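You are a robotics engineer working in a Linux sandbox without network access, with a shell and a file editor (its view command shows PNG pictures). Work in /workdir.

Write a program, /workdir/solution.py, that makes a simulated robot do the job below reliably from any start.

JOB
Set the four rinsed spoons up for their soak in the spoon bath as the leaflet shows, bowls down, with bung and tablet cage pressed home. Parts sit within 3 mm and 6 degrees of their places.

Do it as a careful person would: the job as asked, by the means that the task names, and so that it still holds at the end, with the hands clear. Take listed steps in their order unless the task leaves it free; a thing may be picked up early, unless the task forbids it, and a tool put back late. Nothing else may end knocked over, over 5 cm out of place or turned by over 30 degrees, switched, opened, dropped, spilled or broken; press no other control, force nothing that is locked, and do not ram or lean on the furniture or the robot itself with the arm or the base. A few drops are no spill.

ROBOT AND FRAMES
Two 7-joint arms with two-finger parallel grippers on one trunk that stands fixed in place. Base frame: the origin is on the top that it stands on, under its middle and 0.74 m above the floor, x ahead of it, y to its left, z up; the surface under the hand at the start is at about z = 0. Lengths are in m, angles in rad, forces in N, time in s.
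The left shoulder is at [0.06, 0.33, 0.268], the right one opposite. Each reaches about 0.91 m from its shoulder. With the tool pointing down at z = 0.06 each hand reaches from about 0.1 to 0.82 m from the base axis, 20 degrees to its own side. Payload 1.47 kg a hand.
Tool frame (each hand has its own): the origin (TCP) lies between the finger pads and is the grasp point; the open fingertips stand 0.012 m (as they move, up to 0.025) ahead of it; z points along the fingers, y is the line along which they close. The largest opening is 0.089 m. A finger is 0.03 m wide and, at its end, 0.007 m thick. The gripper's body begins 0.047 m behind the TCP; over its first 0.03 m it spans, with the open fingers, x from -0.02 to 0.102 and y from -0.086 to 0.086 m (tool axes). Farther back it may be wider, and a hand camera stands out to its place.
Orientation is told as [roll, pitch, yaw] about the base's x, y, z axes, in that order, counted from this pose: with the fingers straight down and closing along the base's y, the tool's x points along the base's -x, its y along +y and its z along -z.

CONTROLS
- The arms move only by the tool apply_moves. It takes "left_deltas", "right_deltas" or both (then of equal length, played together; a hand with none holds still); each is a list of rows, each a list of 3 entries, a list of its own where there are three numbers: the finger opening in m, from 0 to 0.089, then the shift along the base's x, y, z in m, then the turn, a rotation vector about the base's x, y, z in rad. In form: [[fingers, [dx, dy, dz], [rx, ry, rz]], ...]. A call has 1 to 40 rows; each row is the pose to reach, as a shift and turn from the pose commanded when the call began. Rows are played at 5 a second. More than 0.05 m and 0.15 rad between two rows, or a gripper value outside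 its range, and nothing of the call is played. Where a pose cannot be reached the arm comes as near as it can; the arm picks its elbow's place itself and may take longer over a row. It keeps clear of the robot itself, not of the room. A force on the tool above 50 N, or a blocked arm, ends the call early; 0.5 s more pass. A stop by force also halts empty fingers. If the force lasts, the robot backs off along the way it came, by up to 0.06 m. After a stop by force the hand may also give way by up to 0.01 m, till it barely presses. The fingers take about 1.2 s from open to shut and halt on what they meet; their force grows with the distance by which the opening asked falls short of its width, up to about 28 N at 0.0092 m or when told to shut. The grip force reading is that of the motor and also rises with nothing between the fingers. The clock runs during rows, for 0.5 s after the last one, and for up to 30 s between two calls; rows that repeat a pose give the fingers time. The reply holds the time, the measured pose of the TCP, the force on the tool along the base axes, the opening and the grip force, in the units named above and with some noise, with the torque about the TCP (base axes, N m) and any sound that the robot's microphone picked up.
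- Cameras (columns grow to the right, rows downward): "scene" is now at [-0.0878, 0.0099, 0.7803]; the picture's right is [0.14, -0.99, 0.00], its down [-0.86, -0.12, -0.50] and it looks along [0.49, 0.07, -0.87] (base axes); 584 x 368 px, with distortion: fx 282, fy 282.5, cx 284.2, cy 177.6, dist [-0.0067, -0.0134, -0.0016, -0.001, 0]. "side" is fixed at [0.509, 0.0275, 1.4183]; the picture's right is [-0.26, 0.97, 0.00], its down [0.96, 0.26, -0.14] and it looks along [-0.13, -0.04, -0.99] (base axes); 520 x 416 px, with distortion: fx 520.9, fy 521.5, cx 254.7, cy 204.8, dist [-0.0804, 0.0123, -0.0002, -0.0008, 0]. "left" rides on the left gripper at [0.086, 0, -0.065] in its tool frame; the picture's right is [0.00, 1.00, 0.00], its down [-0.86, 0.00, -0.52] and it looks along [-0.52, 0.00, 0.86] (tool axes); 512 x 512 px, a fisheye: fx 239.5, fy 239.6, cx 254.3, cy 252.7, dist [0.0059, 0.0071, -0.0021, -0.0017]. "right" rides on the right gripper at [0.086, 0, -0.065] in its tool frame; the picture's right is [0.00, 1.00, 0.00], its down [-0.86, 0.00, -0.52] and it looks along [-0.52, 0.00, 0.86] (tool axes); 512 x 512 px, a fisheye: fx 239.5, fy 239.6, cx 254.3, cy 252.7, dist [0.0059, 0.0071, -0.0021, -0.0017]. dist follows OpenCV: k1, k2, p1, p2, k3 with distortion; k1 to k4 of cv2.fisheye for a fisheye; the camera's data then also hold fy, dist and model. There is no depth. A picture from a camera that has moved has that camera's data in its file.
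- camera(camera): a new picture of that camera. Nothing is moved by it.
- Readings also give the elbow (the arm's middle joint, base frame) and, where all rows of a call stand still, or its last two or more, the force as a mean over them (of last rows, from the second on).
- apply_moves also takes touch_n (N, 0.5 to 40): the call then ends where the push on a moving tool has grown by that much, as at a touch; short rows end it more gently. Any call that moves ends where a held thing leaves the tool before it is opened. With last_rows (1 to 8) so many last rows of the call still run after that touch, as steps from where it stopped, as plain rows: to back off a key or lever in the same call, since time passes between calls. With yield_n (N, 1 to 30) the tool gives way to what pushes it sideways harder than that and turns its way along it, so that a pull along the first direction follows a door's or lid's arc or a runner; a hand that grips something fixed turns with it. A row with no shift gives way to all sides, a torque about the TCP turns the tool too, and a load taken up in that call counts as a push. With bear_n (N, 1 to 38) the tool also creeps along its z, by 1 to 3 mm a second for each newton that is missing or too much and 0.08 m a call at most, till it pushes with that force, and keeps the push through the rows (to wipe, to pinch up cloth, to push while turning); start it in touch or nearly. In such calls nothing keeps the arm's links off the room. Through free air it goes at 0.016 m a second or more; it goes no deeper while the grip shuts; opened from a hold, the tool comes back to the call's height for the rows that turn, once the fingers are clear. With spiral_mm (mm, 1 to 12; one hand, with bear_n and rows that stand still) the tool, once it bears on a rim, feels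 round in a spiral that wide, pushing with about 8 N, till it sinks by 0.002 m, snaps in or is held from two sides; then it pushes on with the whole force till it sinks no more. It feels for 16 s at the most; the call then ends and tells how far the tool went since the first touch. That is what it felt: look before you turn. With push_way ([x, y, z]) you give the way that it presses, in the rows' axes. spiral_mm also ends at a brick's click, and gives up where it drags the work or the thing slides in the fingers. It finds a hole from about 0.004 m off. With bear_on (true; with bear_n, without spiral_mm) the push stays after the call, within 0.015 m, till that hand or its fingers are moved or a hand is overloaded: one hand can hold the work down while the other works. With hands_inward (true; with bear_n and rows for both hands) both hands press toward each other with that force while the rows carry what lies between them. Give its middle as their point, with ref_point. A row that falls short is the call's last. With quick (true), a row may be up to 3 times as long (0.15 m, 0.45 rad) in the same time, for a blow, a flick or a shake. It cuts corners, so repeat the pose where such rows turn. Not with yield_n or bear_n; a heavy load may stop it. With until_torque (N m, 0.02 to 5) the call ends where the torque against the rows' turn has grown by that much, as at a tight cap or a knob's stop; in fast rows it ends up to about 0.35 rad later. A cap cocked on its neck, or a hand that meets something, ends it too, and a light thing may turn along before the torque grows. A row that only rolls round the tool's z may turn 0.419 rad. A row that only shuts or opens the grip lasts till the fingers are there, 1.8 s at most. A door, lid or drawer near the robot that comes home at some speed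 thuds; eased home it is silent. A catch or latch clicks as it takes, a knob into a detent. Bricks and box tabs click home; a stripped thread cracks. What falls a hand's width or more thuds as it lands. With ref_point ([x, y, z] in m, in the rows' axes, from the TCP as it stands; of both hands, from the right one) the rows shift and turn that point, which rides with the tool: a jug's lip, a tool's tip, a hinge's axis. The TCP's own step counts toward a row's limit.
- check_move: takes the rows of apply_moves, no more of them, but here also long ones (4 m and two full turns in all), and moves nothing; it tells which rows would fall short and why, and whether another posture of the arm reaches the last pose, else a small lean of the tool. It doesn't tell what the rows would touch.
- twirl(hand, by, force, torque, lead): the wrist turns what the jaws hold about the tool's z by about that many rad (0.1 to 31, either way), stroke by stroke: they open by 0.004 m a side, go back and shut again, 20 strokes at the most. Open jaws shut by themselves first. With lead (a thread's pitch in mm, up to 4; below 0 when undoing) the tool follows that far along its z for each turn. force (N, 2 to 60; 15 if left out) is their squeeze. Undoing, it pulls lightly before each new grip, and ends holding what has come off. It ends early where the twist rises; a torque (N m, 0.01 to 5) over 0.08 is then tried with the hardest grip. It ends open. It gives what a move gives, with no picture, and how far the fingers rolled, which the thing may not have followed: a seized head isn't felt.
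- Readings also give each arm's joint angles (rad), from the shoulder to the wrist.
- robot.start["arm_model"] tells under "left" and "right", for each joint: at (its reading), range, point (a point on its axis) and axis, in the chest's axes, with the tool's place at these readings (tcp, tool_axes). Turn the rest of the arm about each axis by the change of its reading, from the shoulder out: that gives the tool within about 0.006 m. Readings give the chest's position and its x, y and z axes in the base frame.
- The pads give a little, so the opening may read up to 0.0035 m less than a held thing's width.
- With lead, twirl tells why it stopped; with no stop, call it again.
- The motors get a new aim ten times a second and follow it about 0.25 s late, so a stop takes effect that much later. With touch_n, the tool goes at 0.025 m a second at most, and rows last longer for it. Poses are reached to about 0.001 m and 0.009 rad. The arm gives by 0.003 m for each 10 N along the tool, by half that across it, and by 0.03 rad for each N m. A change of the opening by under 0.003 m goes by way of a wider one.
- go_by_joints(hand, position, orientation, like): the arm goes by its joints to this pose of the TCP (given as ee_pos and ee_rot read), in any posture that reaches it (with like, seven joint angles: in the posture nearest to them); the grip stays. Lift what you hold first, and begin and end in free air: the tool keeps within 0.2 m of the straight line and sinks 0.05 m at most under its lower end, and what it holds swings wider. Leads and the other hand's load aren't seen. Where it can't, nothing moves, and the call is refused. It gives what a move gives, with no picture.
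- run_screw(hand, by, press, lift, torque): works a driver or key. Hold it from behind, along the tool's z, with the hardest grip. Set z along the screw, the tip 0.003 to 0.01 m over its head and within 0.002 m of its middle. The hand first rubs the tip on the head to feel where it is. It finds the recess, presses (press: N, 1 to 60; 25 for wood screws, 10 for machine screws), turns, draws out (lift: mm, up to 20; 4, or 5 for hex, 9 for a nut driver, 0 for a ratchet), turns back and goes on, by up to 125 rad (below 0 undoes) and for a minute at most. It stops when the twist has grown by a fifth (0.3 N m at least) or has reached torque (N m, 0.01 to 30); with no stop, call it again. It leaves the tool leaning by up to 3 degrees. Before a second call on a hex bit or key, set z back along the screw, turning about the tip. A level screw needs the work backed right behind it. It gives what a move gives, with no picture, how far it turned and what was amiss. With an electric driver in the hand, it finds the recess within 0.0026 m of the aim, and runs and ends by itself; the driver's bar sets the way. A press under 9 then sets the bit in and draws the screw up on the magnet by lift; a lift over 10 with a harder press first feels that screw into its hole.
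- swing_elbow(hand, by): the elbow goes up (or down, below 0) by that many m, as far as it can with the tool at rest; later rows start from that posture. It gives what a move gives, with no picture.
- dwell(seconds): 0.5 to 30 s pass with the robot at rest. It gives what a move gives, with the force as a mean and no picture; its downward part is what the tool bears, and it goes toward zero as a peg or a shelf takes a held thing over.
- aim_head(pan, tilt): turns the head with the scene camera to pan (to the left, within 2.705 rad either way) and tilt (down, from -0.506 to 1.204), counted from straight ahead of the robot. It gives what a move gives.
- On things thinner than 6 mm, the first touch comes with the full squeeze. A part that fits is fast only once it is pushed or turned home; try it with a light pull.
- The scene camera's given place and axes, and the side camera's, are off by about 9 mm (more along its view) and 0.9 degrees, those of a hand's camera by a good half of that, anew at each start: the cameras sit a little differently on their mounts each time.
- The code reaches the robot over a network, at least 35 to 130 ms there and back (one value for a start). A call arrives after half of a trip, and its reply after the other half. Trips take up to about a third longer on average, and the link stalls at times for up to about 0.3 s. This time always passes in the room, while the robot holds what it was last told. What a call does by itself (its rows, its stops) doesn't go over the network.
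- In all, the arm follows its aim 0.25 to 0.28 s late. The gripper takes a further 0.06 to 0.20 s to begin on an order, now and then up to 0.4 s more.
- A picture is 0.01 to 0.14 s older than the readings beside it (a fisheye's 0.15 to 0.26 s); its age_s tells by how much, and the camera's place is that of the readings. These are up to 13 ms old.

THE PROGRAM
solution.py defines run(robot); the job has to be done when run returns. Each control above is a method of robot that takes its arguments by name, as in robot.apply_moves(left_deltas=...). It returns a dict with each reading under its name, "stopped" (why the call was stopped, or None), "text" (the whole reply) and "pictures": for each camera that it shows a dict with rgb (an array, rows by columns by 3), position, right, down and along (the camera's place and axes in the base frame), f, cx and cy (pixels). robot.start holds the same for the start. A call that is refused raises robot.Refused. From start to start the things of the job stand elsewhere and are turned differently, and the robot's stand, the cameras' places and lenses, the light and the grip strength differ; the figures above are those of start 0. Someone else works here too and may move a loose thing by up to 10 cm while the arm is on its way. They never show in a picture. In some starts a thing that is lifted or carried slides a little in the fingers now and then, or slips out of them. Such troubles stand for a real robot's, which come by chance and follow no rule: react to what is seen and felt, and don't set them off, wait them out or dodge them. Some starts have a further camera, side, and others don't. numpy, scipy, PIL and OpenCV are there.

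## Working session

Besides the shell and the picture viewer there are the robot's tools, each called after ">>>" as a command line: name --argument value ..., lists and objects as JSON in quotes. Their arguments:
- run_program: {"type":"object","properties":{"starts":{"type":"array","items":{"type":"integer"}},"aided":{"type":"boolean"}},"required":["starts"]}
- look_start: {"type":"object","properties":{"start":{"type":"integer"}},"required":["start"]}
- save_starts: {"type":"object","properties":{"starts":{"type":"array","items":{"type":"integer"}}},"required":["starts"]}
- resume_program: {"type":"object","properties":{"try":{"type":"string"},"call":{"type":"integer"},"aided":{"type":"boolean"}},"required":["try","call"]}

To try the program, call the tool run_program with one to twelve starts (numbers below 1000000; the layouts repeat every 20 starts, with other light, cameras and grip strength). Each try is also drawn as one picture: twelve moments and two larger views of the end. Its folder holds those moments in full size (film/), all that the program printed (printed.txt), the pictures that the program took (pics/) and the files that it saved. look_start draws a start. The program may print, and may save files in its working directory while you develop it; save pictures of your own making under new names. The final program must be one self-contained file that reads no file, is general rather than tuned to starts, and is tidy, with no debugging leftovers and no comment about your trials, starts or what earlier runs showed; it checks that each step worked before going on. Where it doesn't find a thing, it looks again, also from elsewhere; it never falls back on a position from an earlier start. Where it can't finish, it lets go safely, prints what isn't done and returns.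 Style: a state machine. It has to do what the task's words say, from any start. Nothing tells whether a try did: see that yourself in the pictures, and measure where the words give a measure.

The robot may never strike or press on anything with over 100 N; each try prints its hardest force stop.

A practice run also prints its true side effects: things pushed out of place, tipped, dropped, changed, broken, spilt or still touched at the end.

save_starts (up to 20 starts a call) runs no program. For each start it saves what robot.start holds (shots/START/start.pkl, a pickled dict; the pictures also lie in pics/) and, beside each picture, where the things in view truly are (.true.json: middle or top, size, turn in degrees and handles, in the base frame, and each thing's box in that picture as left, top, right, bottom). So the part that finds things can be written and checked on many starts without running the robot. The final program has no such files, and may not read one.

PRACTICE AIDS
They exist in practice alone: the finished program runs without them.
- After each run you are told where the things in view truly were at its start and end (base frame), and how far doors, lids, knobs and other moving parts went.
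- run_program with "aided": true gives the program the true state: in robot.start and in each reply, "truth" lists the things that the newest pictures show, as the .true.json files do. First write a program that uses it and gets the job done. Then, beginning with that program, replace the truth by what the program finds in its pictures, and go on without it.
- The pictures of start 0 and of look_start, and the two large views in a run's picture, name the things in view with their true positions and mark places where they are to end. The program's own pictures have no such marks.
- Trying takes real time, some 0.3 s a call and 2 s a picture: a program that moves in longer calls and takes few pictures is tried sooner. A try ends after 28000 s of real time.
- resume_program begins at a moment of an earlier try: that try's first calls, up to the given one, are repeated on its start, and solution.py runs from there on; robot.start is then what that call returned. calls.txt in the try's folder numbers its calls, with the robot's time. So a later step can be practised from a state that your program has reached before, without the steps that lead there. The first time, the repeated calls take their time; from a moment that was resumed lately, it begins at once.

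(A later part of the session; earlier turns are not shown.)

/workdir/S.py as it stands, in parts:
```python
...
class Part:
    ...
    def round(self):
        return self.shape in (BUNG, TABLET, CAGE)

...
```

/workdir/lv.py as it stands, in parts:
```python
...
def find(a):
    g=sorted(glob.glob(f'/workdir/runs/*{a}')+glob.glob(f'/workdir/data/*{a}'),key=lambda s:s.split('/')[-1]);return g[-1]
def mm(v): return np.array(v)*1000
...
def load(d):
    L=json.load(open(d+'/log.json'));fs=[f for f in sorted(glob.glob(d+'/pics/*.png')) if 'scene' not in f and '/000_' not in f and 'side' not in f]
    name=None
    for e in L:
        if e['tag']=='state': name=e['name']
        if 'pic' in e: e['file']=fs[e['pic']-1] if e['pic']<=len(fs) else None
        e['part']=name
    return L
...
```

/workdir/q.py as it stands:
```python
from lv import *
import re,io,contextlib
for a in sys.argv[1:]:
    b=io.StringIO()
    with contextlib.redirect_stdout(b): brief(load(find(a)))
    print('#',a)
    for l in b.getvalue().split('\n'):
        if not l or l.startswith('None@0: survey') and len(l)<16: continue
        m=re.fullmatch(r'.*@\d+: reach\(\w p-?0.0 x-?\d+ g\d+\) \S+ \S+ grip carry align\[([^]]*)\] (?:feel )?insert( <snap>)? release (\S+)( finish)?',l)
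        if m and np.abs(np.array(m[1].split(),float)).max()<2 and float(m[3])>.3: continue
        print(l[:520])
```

```bash
cd /workdir && python3 q.py 020_start3 020_start4 020_start5 020_start7 020_start14 020_start17
```

```text
# 020_start3
bung@101: reach(l p0.2 x-2 g5) 0.45 0.54 grip withdraw find q1.01/t175 q1.06/t177 reach(l PINCH p0.0 x-1 g4) 0.54 0.50 grip put_back find q1.29/t171 !240:stopped in row 16 (left h !243:stopped in row 6 (left ha !246:stopped in row 2 (left ha q1.35/t0 reach(l p0.0 x0 g24) 0.43 0.47 grip carry !282:INJECTED drop put_back dropped find q0.52/t138 q0.39/t118 q0.48/t173 q0.50/t169 q0.95/t170 q0.73/t168 inspect reach(r PINCH p0.9 x8 g1) 0.30 0.29 grip put_back !423:stopped (right hand): the !431:stopped (right hand): the 
tablet@975: reach(r p0.2 x3 g3) 0.44 0.58 grip carry align[-1.1 -0.5 -0.6] insert release 0.47
blue comb@1045: reach(l p0.0 x0 g9) 0.62 0.63 grip carry !1062:INJECTED drop put_back dropped find q1.06/t121 q0.93/t120 inspect reach(l PINCH p-0.5 x93 g-5) 0.43 0.38 grip withdraw find q0.67/t123 q0.58/t122 reach(r PINCH p0.6 x94 g-5) 0.48 0.43 grip withdraw find q0.55/t89 q0.42/t86 q0.58/t88 q0.41/t86 q0.65/t108 q0.46/t108 q0.13/t86 q0.27/t110 q0.08/t144 q0.10/t76 q0.11/t75 q0.07/t62 q0.08/t73 reach(l PINCH p-0.0 x90 g19) 0.24 0.24 grip withdraw find q0.26/t93 q0.44/t62 q0.36/t67 q0.63/t106 q0.42/t107 q0.21/t109
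white comb@2154: reach(l p0.0 x0 g28) 0.47 0.48 grip carry !2171:INJECTED drop put_back dropped find q1.72/t89 q1.76/t90 inspect reach(l PINCH p-0.2 x93 g6) 0.55 0.55 grip offer take_over 0.46 0.45 refused2243 carry refused2249 refused2250 refused2255 refused2256 put_back refused2262 refused2263 refused2268 refused2269 refused2274 refused2275 refused2280 refused2281 refused2286 refused2287 refused2292 refused2293 refused2298 refused2303 refused2304 GIVEUP stop refused2310 refused2311 refused2316 refused2317 refused
# 020_start4
bung@101: reach(r p0.0 x0 g10) 0.61 0.66 grip carry !123:INJECTED drop put_back dropped find q1.24/t0 q1.41/t0 inspect reach(r p0.0 x0 g17) 0.60 0.59 grip carry !177:stopped in row 8 (right h put_back dropped find q1.19/t176 q1.02/t177 inspect reach(r PINCH p-0.2 x-9 g5) 0.49 0.42 grip put_back !230:stopped in row 10 (right  dropped find q1.00/t0 q1.14/t0 inspect reach(r p0.0 x0 g11) 0.48 0.52 grip carry align[-0.2  0.5  2.1] insert <snap> release 0.35
tablet@295: reach(l p-0.2 x-1 g8) 0.45 0.50 grip carry !318:INJECTED drop put_back dropped find q0.94/t0 q0.99/t0 inspect reach(r p-0.2 x4 g3) 0.57 0.65 grip carry align[-0.7  0.3 -0.2] insert release 0.50
blue comb@474: reach(l p0.0 x20 g6) 0.61 0.61 grip carry !494:INJECTED drop put_back dropped find q0.96/t16 q1.05/t15 inspect reach(r p-0.1 x5 g13) 0.63 0.61 grip carry !546:stopped in row 6 (right h put_back dropped find q2.24/t90 q2.14/t91 inspect reach(l PINCH p0.0 x51 g12) 0.66 0.67 grip offer take_over 0.50 0.55 refused616 carry refused622 refused623 align[-1.6 -0.5 -0.5] feel insert release 0.56
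white comb@646: reach(l p0.0 x0 g13) 0.47 0.53 grip carry !668:INJECTED drop put_back dropped find q1.58/t56 q1.60/t52 inspect reach(l PINCH p-0.0 x-49 g2) 0.59 0.53 grip put_back find q1.66/t0 q1.78/t0 reach(l p0.0 x0 g23) 0.56 0.54 grip carry align[ 0.7  0.3 -0.6] feel insert release 0.57
white spoon@800: reach(r p0.0 x12 g6) 0.56 0.59 grip carry put_back <thud> find q1.06/t9 q0.94/t6 reach(r p0.1 x12 g21) 0.55 0.54 grip carry put_back find q1.12/t6 q1.08/t6 reach(l p0.1 x12 g23) 0.52 0.44 grip carry put_back find q0.62/t172 q0.60/t172 reach(l PINCH p0.0 x-62 g16) 0.57 0.49 grip offer take_over 0.47 0.48 carry put_back find q0.90/t0 q0.92/t0 reach(l p0.0 x12 g16) 0.55 0.57 grip carry put_back find q1.11/t0 q1.11/t0 reach(l p0.0 x12 g16) 0.63 0.64 grip carry put_back !1152:stopped in row 10 (left h d
red spoon@1308: reach(r p0.0 x12 g6) 0.77 0.75 grip carry align[-1.6  0.6  0.5] insert release 0.78 inspect 0.10 0.65 0.68 0.79
weight bar@1353: reach(l p0.0 x0 g34) 0.48 0.51 grip carry align[ 0.1  0.1 -0.3] feel insert release 0.64 inspect 0.09 0.62 0.68 0.78 0.33 finish
# 020_start5
bung@101: reach(l p0.0 x0 g2) 0.54 0.58 grip withdraw find q1.16/t172 q1.19/t177 reach(r PINCH p-0.4 x1 g-1) 0.53 0.50 grip put_back find q1.23/t152 q1.21/t178 reach(l PINCH p-0.6 x8 g34) !219:stopped (left hand): the  reach(l PINCH p-0.2 x2 g34) !223:stopped in row 2 (left ha reach(l PINCH p-0.2 x-2 g17) 0.53 0.52 grip put_back find q1.43/t179 q1.40/t178 reach(l PINCH p-0.6 x2 g27) reach(l PINCH p-0.4 x-5 g16) 0.55 0.46 grip put_back find q1.45/t178 q1.46/t179 reach(l PINCH p-0.6 x7 g27) !361:stopped (left hand): 
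tablet@698: reach(l p0.0 x0 g2) 0.35 0.43 grip carry !715:INJECTED drop put_back dropped find q0.90/t0 q1.08/t0 inspect reach(l p0.0 x0 g0) 0.47 0.48 grip carry align[-1.3  0.1 -0.4] insert release 0.48
tablet cage@781: reach(l p0.0 x0 g13) 0.77 0.82 grip carry !798:INJECTED drop put_back dropped find q0.62/t0 q0.64/t0 inspect 0.57 reach(l p0.0 x0 g14) 0.78 0.81 grip carry align[-0.5  0.5 -0.3] insert <snap> release 0.72
blue comb@895: reach(r p0.0 x-20 g4) 0.60 0.61 grip carry align[-3.2  0.6  0.1] feel insert release 0.55
first brown spoon@1008: reach(r p0.0 x12 g6) 0.67 0.64 grip carry !1027:INJECTED drop put_back dropped find q1.52/t3 q1.41/t1 inspect 0.69 reach(l p0.0 x12 g4) 0.66 0.66 grip carry align[-0.1  0.3  0.2] insert release 0.66
red spoon@1147: reach(l p0.0 x12 g6) 0.74 0.70 grip carry align[-0.7 -0.5 -0.3] insert release 0.73 inspect 0.68 0.66 0.71 0.76
weight bar@1192: reach(r p0.0 x0 g34) 0.49 0.46 grip withdraw find q0.50/t0 q0.67/t0 reach(l p-0.2 x5 g34) 0.41 0.44 grip carry !1265:INJECTED drop put_back dropped find q0.92/t1 q1.00/t0 inspect 0.68 0.64 0.70 0.74 reach(r p0.0 x0 g24) 0.40 0.43 grip carry align[0.5 0.4 0.1] feel insert release 0.63 inspect 0.67 0.61 0.67 0.73 0.42 finish
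# 020_start7
bung@101: reach(r p0.0 x0 g16) 0.47 0.51 grip carry !118:INJECTED drop put_back dropped find q1.25/t0 q1.32/t179 inspect reach(l PINCH p-0.2 x-2 g11) 0.57 0.53 grip put_back find q1.61/t178 !212:stopped in row 15 (left h !215:stopped in row 5 (left ha !218:stopped in row 2 (left ha q1.58/t179 reach(l PINCH p-0.4 x-6 g29) !239:stopped (left hand): the  reach(l PINCH p-0.4 x3 g17) !248:stopped in row 8 (left ha reach(l PINCH p-0.2 x-3 g21) reach(l PINCH p-0.2 x-1 g34) !256:stopped in row 3 (left ha reach(l PINCH p-0.
tablet@488: reach(l p0.0 x0 g22) 0.52 0.47 grip carry !509:INJECTED drop put_back dropped find q1.06/t0 q1.06/t0 inspect reach(l p0.0 x0 g19) 0.44 0.46 grip carry align[ 0.2 -0.4  0. ] insert release 0.45
tablet cage@580: reach(l p0.4 x-9 g5) 0.77 0.71 grip carry align[-0.   0.9 -0.1] insert <snap> release 0.61
white comb@707: reach(l p0.0 x0 g13) 0.43 0.47 grip carry put_back dropped find !724:stopped in row 1 (left ha q2.40/t89 q2.25/t90 inspect reach(l PINCH p-0.0 x-47 g0) 0.57 0.54 grip offer take_over 0.44 0.44 carry align[-0.2 -0.4  0.1] feel insert release 0.52
red spoon@913: reach(r p0.0 x12 g6) 0.72 0.72 grip carry !932:INJECTED drop put_back dropped find q1.70/t7 q1.49/t7 inspect 0.69 0.59 0.65 reach(r p0.1 x12 g-3) 0.59 0.54 grip carry align[-1.6 -1.4  4.2] insert release 0.72 inspect 0.69 0.57 0.66 0.77
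weight bar@1023: reach(l p0.0 x0 g34) 0.45 0.43 grip carry align[-1.3 -1.3 -0.5] feel insert release 0.63 inspect 0.67 0.56 0.59 0.75 0.42 finish
# 020_start14
tablet cage@167: reach(l p0.0 x0 g10) 0.73 0.76 grip carry !187:INJECTED drop put_back dropped find q0.51/t170 q0.52/t175 q0.58/t171 q0.78/t0 inspect 0.56 reach(l p0.0 x0 g5) 0.13 withdraw find q0.43/t176 q0.46/t180 q0.44/t179 q0.50/t180 q0.68/t178 q0.58/t179 reach(l PINCH p-0.6 x8 g6) 0.51 0.43 grip withdraw find q0.34/t180 q0.37/t179 q0.41/t179 q0.70/t0 q0.64/t0 reach(l p0.0 x0 g6) 0.10 withdraw find q0.44/t177 q0.43/t180 q0.39/t179 q0.41/t180 q0.39/t178 q0.31/t179 q0.72/t179 q0.57/t179 reach(l PINCH p-0.6 x-4 g2
white comb@1053: reach(l p0.0 x0 g29) 0.51 0.52 grip carry !1070:INJECTED drop put_back dropped find q1.00/t0 q1.13/t0 inspect reach(l p0.0 x0 g31) 0.48 0.51 grip carry align[-1.6 -0.  -0.6] feel insert release 0.51
first brown spoon@1174: reach(r p0.0 x12 g6) 0.76 0.77 grip carry !1194:INJECTED drop put_back dropped find q1.61/t6 q1.46/t5 inspect 0.71 reach(r p-0.1 x12 g4) 0.66 0.63 grip carry align[-0.4  0.4 -0.3] insert release 0.73
red spoon@1300: reach(r p0.0 x12 g6) 0.76 0.75 grip carry align[ 0.2  0.6 -0.6] insert release 0.76 inspect 0.71 0.62 0.72 0.80
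weight bar@1343: reach(l p-0.2 x5 g5) 0.43 0.43 grip carry align[-1.6 -0.5 -0. ] feel insert release 0.57 inspect 0.70 0.61 0.70 0.77 0.27 finish
# 020_start17
bung@101: reach(l p0.2 x-5 g0) 0.30 0.36 grip carry !120:INJECTED drop put_back dropped find q1.10/t171 q1.05/t169 inspect reach(l PINCH p-0.2 x1 g4) 0.41 0.34 grip put_back find q1.27/t0 q1.29/t178 reach(l PINCH p-0.5 x-9 g27) reach(l PINCH p-0.2 x2 g26) 0.59 0.55 grip put_back find q0.44/t122 !281:stopped (left hand): the  !290:stopped (left hand): the  !298:stopped (left hand): the  !306:stopped (left hand): the  !314:stopped (left hand): the  !322:stopped (left hand): the  !330:stopped (left hand): the  !338:st
tablet@663: reach(r p-0.2 x-3 g3) 0.64 0.68 grip carry align[-0.7 -0.4 -0.1] insert release 0.48
tablet cage@705: reach(l p0.0 x0 g17) 0.73 0.80 grip carry !724:INJECTED drop put_back dropped find q1.00/t0 q1.18/t0 inspect 0.62 reach(l p0.0 x0 g15) 0.74 0.79 grip carry align[ 0.1 -0.4 -0.1] insert <snap> release 0.72
white spoon@873: reach(r p0.0 x12 g6) 0.59 0.60 grip carry !895:INJECTED drop put_back dropped find q1.13/t6 q1.10/t6 inspect reach(r p-0.1 x12 g3) 0.56 0.54 grip carry align[ 1.8  0.1 -0.2] insert release 0.61
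first brown spoon@960: reach(r p0.0 x12 g6) 0.78 0.76 grip carry !976:INJECTED drop put_back dropped find q1.53/t0 q1.33/t0 inspect 0.67 reach(r p0.0 x12 g3) 0.62 0.58 grip carry align[ 0.5  0.1 -0. ] insert release 0.60
red spoon@1100: reach(r p0.0 x12 g6) 0.75 0.74 grip carry align[ 0.1 -0.3  0.1] insert release 0.73 inspect 0.69 0.68 0.75 0.82
weight bar@1147: reach(r p0.0 x0 g11) 0.47 0.47 grip carry align[ 0.7 -0.3 -0.1] feel insert release 0.56 inspect 0.68 0.66 0.73 0.79 0.25 finish
```

```bash
cd /workdir && cat > fs.py <<'E'
from lv import *
for a in sys.argv[1:]:
    L=load(find(a));st=None;print('#',a)
    for e in L:
        if e['tag']=='state': st=e['state']
        if e['tag']=='call' and e['stop'] and 'INJ' not in str(e['stop']) and ("row's line" not in str(e['stop'])) and not ('touch_n' in e['opt'] and np.linalg.norm(e['F'])<20):
            print(e['n'],e['part'],st,e['call'][:5],e['side'][0],mm(e['pos']),np.round(e['rot'],2).tolist(),f"w{e['w']*1000:.0f}",np.array(e['F']),e['opt'],str(e['stop'])[:90])
E
python3 fs.py 020_start3 020_start4 020_start5 020_start7 020_start14 020_start17 | cut -c1-230
```

```text
# 020_start3
240 bung find apply l [652.5 297.2 268.2] [-0.05, 0.06, 2.7] w89 [-0.6 -0.5  0.1] {} stopped in row 16 (left hand): the force on the tool passed its limit at 59 N (the reading
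243 bung find apply l [650.5 287.7 267.5] [-0.08, 0.11, 2.95] w89 [-0.8 -0.8 -0.8] {} stopped in row 6 (left hand): the force on the tool passed its limit at 59 N (the readings
246 bung find apply l [650.9 285.5 265.4] [-0.05, 0.12, 2.99] w89 [-1.  -0.3 -1.5] {} stopped in row 2 (left hand): the force on the tool passed its limit at 55 N (the readings
423 bung put_back go_by r [ 634.3 -210.1  335.8] [-0.01, -0.09, 3.14] w21 [-4.  -0.5  2.1] {} stopped (right hand): the force on the tool passed its limit at 69 N (the readings are fro
431 bung put_back go_by r [ 636.6 -223.4  333. ] [-0.02, -0.05, 3.09] w21 [-2.7  0.6  1.8] {} stopped (right hand): the force on the tool passed its limit at 50 N (the readings are fro
439 bung put_back go_by r [ 635.9 -227.1  327.7] [-0.02, -0.06, 3.07] w21 [0.5 0.5 1. ] {} stopped (right hand): the force on the tool passed its limit at 50 N (the readings are fro
447 bung put_back go_by r [ 640.6 -238.8  323.4] [-0.02, -0.01, 3.13] w21 [ 0.1 -0.1  1.7] {} stopped (right hand): the force on the tool passed its limit at 59 N (the readings are fro
455 bung put_back go_by r [ 643.8 -251.6  319.5] [0.02, 0.03, -3.08] w21 [-3.7 -0.7  1.1] {} stopped (right hand): the force on the tool passed its limit at 66 N (the readings are fro
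634 bung find apply l [655.6 300.4 263.9] [-0.06, 0.06, 2.59] w89 [-1.4 -1.6 -4.2] {} stopped in row 15 (left hand): the force on the tool passed its limit at 61 N (the reading
637 bung find apply l [652.5 285.5 265.4] [-0.08, 0.09, 2.79] w89 [ 0.   0.4 -0.5] {} stopped in row 5 (left hand): the force on the tool passed its limit at 62 N (the readings
724 bung find apply l [647.2 298.9 265.9] [-0.05, 0.06, 2.87] w89 [-0.5 -0.7 -2.4] {} stopped in row 17 (left hand): the force on the tool passed its limit at 63 N (the reading
727 bung find apply l [650.7 303.2 270.1] [-0.03, 0.12, -3.05] w89 [-0.5  0.1 -0.5] {} stopped in row 6 (left hand): the force on the tool passed its limit at 55 N (the readings
801 bung find apply l [648.6 319.7 264.7] [-0.02, 0.09, -3.08] w88 [-0.1  0.4 -1.3] {} stopped in row 4 (left hand): the force on the tool passed its limit at 50 N (the readings
804 bung find apply l [648.8 321.4 251.7] [-0.0, 0.09, -3.12] w88 [ 0.5  0.  -0.3] {} stopped in row 2 (left hand): the force on the tool passed its limit at 50 N (the readings
874 bung find apply l [648.8 293.8 264.9] [-0.05, 0.06, 2.79] w89 [-0.6 -1.7 -2.5] {} stopped in row 17 (left hand): the force on the tool passed its limit at 59 N (the reading
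878 bung find apply l [650.8 294.3 301. ] [-0.06, 0.1, 3.09] w89 [-0.7 -0.4 -0.6] {} stopped in row 6 (left hand): the force on the tool passed its limit at 57 N (the readings
881 bung find apply l [655.9 296.3 300.4] [-0.04, 0.17, 3.07] w89 [-0.9 -0.1  0.7] {} stopped in row 2 (left hand): the force on the tool passed its limit at 69 N (the readings
899 bung reach apply l [650.1 334.5 245.8] [0.05, -0.1, -2.49] w45 [-0.9  0.  -3.4] {} stopped in row 15 (left hand): the force on the tool passed its limit at 65 N (the reading
955 bung find apply l [651.9 296.6 268.3] [-0.05, 0.06, 2.72] w89 [-1.5  0.7 -0.4] {} stopped in row 16 (left hand): the force on the tool passed its limit at 56 N (the reading
958 bung find apply l [650.9 284.4 266.6] [-0.07, 0.11, 2.98] w89 [ 0.1  0.6 -0.3] {} stopped in row 5 (left hand): the force on the tool passed its limit at 61 N (the readings
962 bung find apply l [649.2 286.3 298.3] [-0.04, 0.08, 3.01] w89 [-1.5  1.  -0.1] {} stopped in row 2 (left hand): the force on the tool passed its limit at 50 N (the readings
# 020_start4
177 bung carry apply r [333.  -46.4 118.6] [-0.0, -0.01, 0.04] w0 [ 0.1  0.7 -0.3] {} stopped in row 8 (right hand): the held thing left the tool; the commanded pose is now the
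230 bung put_back apply r [ 416.6 -244.2  354.2] [0.0, 0.76, 3.13] w0 [ 0.6 -0.1 -0.9] {} stopped in row 10 (right hand): the held thing left the tool; the commanded pose is now th
546 blue comb carry apply r [211.9  91.2 146. ] [0.02, -0.07, 0.18] w0 [0.4 0.7 1.1] {} stopped in row 6 (right hand): the held thing left the tool; the commanded pose is now the
1152 white spoon put_back apply l [419.8  20.9 191.4] [0.0, -0.0, -2.56] w0 [-0.4  0.4 -0.4] {} stopped in row 10 (left hand): the held thing left the tool; the commanded pose is now the
# 020_start5
219 bung reach go_by l [559.7 415.4 254.4] [-0.12, -0.36, -2.49] w45 [-0.9  0.2  0.6] {} stopped (left hand): the arm was blocked (hand on something outside); the commanded pose i
223 bung reach apply l [571.6 419.1 287.4] [-0.12, -0.36, -2.49] w45 [0.2 0.2 0.5] {} stopped in row 2 (left hand): the force on the tool passed its limit at 50 N (the readings
361 bung reach go_by l [593.2 340.3 288.7] [-0.24, 0.08, -1.75] w45 [-0.2  0.3  0.8] {} stopped (left hand): the arm was blocked (hand on something outside); the commanded pose i
# 020_start7
212 bung find apply l [656.7 279.6 275.8] [-0.05, 0.06, 2.57] w89 [-1.  -0.7 -3.1] {} stopped in row 15 (left hand): the force on the tool passed its limit at 58 N (the reading
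215 bung find apply l [653.8 260.3 267. ] [-0.08, 0.13, 2.84] w89 [-1.2 -1.4 -4.5] {} stopped in row 5 (left hand): the force on the tool passed its limit at 66 N (the readings
218 bung find apply l [656.4 268.7 271.9] [-0.05, 0.13, 2.76] w89 [-1.  -0.4  0.1] {} stopped in row 2 (left hand): the force on the tool passed its limit at 58 N (the readings
239 bung reach go_by l [654.4 291.7 232.6] [-0.15, -0.11, -1.85] w45 [-0.2 -0.8  0.1] {} stopped (left hand): the arm was blocked (hand on something outside); the commanded pose i
248 bung reach apply l [652.8 293.8 204.3] [-0.07, -0.12, -2.36] w45 [-0.3 -0.3 -0.7] {} stopped in row 8 (left hand): the force on the tool passed its limit at 56 N (the readings
256 bung reach apply l [652.8 298.7 267. ] [-0.04, -0.16, -2.36] w45 [-0.5 -0.1 -1. ] {} stopped in row 3 (left hand): the force on the tool passed its limit at 63 N (the readings
306 bung find apply l [659.1 286.8 274.6] [-0.05, 0.05, 2.52] w89 [-1.5 -1.6 -2.3] {} stopped in row 15 (left hand): the force on the tool passed its limit at 60 N (the reading
309 bung find apply l [655.6 264.  270.1] [-0.09, 0.12, 2.75] w89 [-0.8 -1.3 -1.3] {} stopped in row 5 (left hand): the force on the tool passed its limit at 64 N (the readings
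312 bung find apply l [662.1 275.2 252.9] [-0.06, 0.16, 2.73] w89 [ 2.2  1.3 -2.1] {} stopped in row 2 (left hand): the force on the tool passed its limit at 55 N (the readings
318 bung find apply l [640.4 297.  230.2] [0.0, -0.01, 3.09] w89 [-2.3  0.3  0.7] {} stopped in row 2 (left hand): the force on the tool passed its limit at 50 N (the readings
321 bung find apply l [648.1 293.9 222.5] [-0.01, 0.09, -2.92] w89 [-0.3  0.  -1. ] {} stopped in row 5 (left hand): the force on the tool passed its limit at 50 N (the readings
351 bung put_back apply l [584.2 358.8 282.7] [0.0, -0.39, -0.83] w0 [0.2 1.  0.4] {} stopped in row 9 (left hand): the held thing left the tool; the commanded pose is now the 
724 white comb find apply l [286.7 224.3 123.2] [0.0, 0.0, -3.14] w0 [ 0.2 -0.9  1.4] {} stopped in row 1 (left hand): the held thing left the tool; the commanded pose is now the 
# 020_start14
826 tablet cage find go_by r [703.7 -58.9 179.9] [-0.7, -0.76, 1.6] w89 [-2.3 -1.   1.3] {} stopped (right hand): the force on the tool passed its limit at 50 N (the readings are fro
827 tablet cage find go_by r [711.2 -49.  182.9] [-0.78, -0.74, 1.73] w89 [-4.9  1.5  2.5] {} stopped (right hand): the force on the tool passed its limit at 50 N (the readings are fro
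911 tablet cage reach go_by r [ 643.2 -152.1  290.6] [-0.13, -0.09, -2.51] w55 [ 0.1 -0.2 -1.5] {} stopped (right hand): the force on the tool passed its limit at 63 N (the readings are fro
912 tablet cage reach go_by r [ 640.7 -128.6  282.1] [-0.07, -0.02, -2.72] w55 [-1.   1.5 -0.4] {} stopped (right hand): the force on the tool passed its limit at 64 N (the readings are fro
# 020_start17
281 bung find go_by l [736.4 180.9 382.1] [-1.01, 0.26, 2.02] w85 [-15.2   8.    1.6] {} stopped (left hand): the force on the tool passed its limit at 50 N (the readings are from
290 bung find go_by l [735.9 180.3 381.9] [-1.01, 0.25, 2.02] w85 [-11.    0.6   0. ] {} stopped (left hand): the force on the tool passed its limit at 50 N (the readings are from
298 bung find go_by l [735.1 181.9 381.5] [-0.99, 0.23, 2.04] w85 [-10.6   2.3   0.2] {} stopped (left hand): the force on the tool passed its limit at 59 N (the readings are from
306 bung find go_by l [734.7 181.  380.4] [-0.94, 0.27, 2.11] w85 [-11.1   2.1  -0.6] {} stopped (left hand): the force on the tool passed its limit at 50 N (the readings are from
314 bung find go_by l [734.8 180.7 379. ] [-0.91, 0.31, 2.17] w85 [-8.8  1.1 -1. ] {} stopped (left hand): the force on the tool passed its limit at 50 N (the readings are from
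322 bung find go_by l [734.4 179.3 377.7] [-0.86, 0.36, 2.25] w85 [-12.3   0.8  -1. ] {} stopped (left hand): the force on the tool passed its limit at 50 N (the readings are from
330 bung find go_by l [730.9 178.  370.1] [-0.8, 0.39, 2.26] w86 [-16.2   4.3  -2.2] {} stopped (left hand): the force on the tool passed its limit at 63 N (the readings are from
338 bung find go_by l [729.2 177.7 368.8] [-0.76, 0.37, 2.28] w86 [-9.   1.8 -0.9] {} stopped (left hand): the force on the tool passed its limit at 57 N (the readings are from
346 bung find go_by l [728.4 177.8 358.8] [-0.69, 0.44, 2.36] w86 [-4.   0.5  1.1] {} stopped (left hand): the force on the tool passed its limit at 62 N (the readings are from
361 bung find go_by l [723.1 157.1 349.7] [-0.57, 0.58, 2.55] w89 [-4.6  1.5 -1.2] {} stopped (left hand): the force on the tool passed its limit at 54 N (the readings are from
369 bung find go_by l [723.9 134.  343.2] [-0.37, 0.73, 2.87] w88 [0.3 0.2 0. ] {} stopped (left hand): the force on the tool passed its limit at 50 N (the readings are from
377 bung find go_by l [722.2 119.9 335.4] [-0.09, 0.79, -3.04] w88 [-0.1  0.8 -0.2] {} stopped (left hand): the force on the tool passed its limit at 53 N (the readings are from
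385 bung find go_by l [721.5 106.2 331. ] [0.06, 0.74, -2.82] w88 [-2.6  1.6  0.9] {} stopped (left hand): the force on the tool passed its limit at 50 N (the readings are from
393 bung find go_by l [720.4  96.7 326.9] [0.19, 0.68, -2.6] w88 [-3.5  0.8 -0.3] {} stopped (left hand): the force on the tool passed its limit at 50 N (the readings are from
401 bung find go_by l [718.7  98.3 317.4] [0.26, 0.56, -2.41] w88 [-3.7  2.   0.5] {} stopped (left hand): the force on the tool passed its limit at 50 N (the readings are from
428 bung find apply l [654.  315.1 254.8] [0.02, 0.13, -3.09] w88 [-11.8  -0.3   1.8] {} stopped in row 3 (left hand): the force on the tool passed its limit at 84 N (the readings
431 bung find apply l [648.  311.  256.5] [0.01, 0.08, -3.11] w88 [-0.2 -0.1  0.1] {} stopped in row 2 (left hand): the force on the tool passed its limit at 50 N (the readings
590 bung reach go_by l [661.3 -15.6 214.1] [0.1, 0.05, 2.36] w46 [-4.9 -1.9  0.1] {} stopped (left hand): the force on the tool passed its limit at 61 N (the readings are from
599 bung reach apply l [666.5 -13.8 216.9] [0.08, 0.1, 2.36] w46 [-7.2  0.5  3.8] {} stopped in row 2 (left hand): the force on the tool passed its limit at 68 N (the readings
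600 bung reach go_by l [666.5 -12.  217.9] [0.04, 0.1, 2.4] w46 [-6.3  1.8  4.5] {} stopped (left hand): the force on the tool passed its limit at 59 N (the readings are from
610 bung reach go_by l [671.2  -8.3 276.8] [0.01, 0.16, 2.43] w45 [-2.9  0.4  1.3] {} stopped (left hand): the force on the tool passed its limit at 72 N (the readings are from
619 bung reach go_by l [666.8 -12.5 271.5] [0.01, 0.15, 2.48] w45 [-1.2  0.6  1.7] {} stopped (left hand): the force on the tool passed its limit at 57 N (the readings are from
628 bung reach go_by l [667.  -15.7 269.1] [0.0, 0.17, 2.51] w45 [-2.5  0.3  2.3] {} stopped (left hand): the force on the tool passed its limit at 58 N (the readings are from
637 bung reach go_by l [667.5 -18.3 267.2] [-0.01, 0.18, 2.54] w45 [-1.8  0.1  1.3] {} stopped (left hand): the force on the tool passed its limit at 54 N (the readings are from
646 bung reach go_by l [672.7 -10.3 262. ] [-0.06, 0.22, 2.55] w45 [-2.8  0.6  1.4] {} stopped (left hand): the force on the tool passed its limit at 70 N (the readings are from
663 bung reach go_by l [670.8 -10.9 261.2] [-0.05, 0.23, 2.59] w45 [-2.3 -0.9  2.3] {} stopped (left hand): the force on the tool passed its limit at 52 N (the readings are from
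```

```bash
cd /workdir && ls shots/3/pics shots/7/pics | head -30; python3 - <<'E'
import cv2,glob,numpy as np
ims=[]
for s in range(20):
    f=glob.glob(f'shots/{s}/pics/*scene.png')[0]
    im=cv2.imread(f); im=cv2.resize(im,(400,252)); cv2.putText(im,str(s),(5,20),0,0.7,(0,0,255),2); ims.append(im)
cv2.imwrite('pics/m_scene.png',np.vstack([np.hstack(ims[i:i+4]) for i in range(0,20,4)]))
E
```

```text
shots/3/pics:
000_left.json
000_left.png
000_left.true.json
000_right.json
000_right.png
000_right.true.json
000_scene.json
000_scene.png
000_scene.true.json
000_side.json
000_side.png
000_side.true.json

shots/7/pics:
000_left.json
000_left.png
000_left.true.json
000_right.json
000_right.png
000_right.true.json
000_scene.json
000_scene.png
000_scene.true.json
000_side.json
000_side.png
000_side.true.json
```

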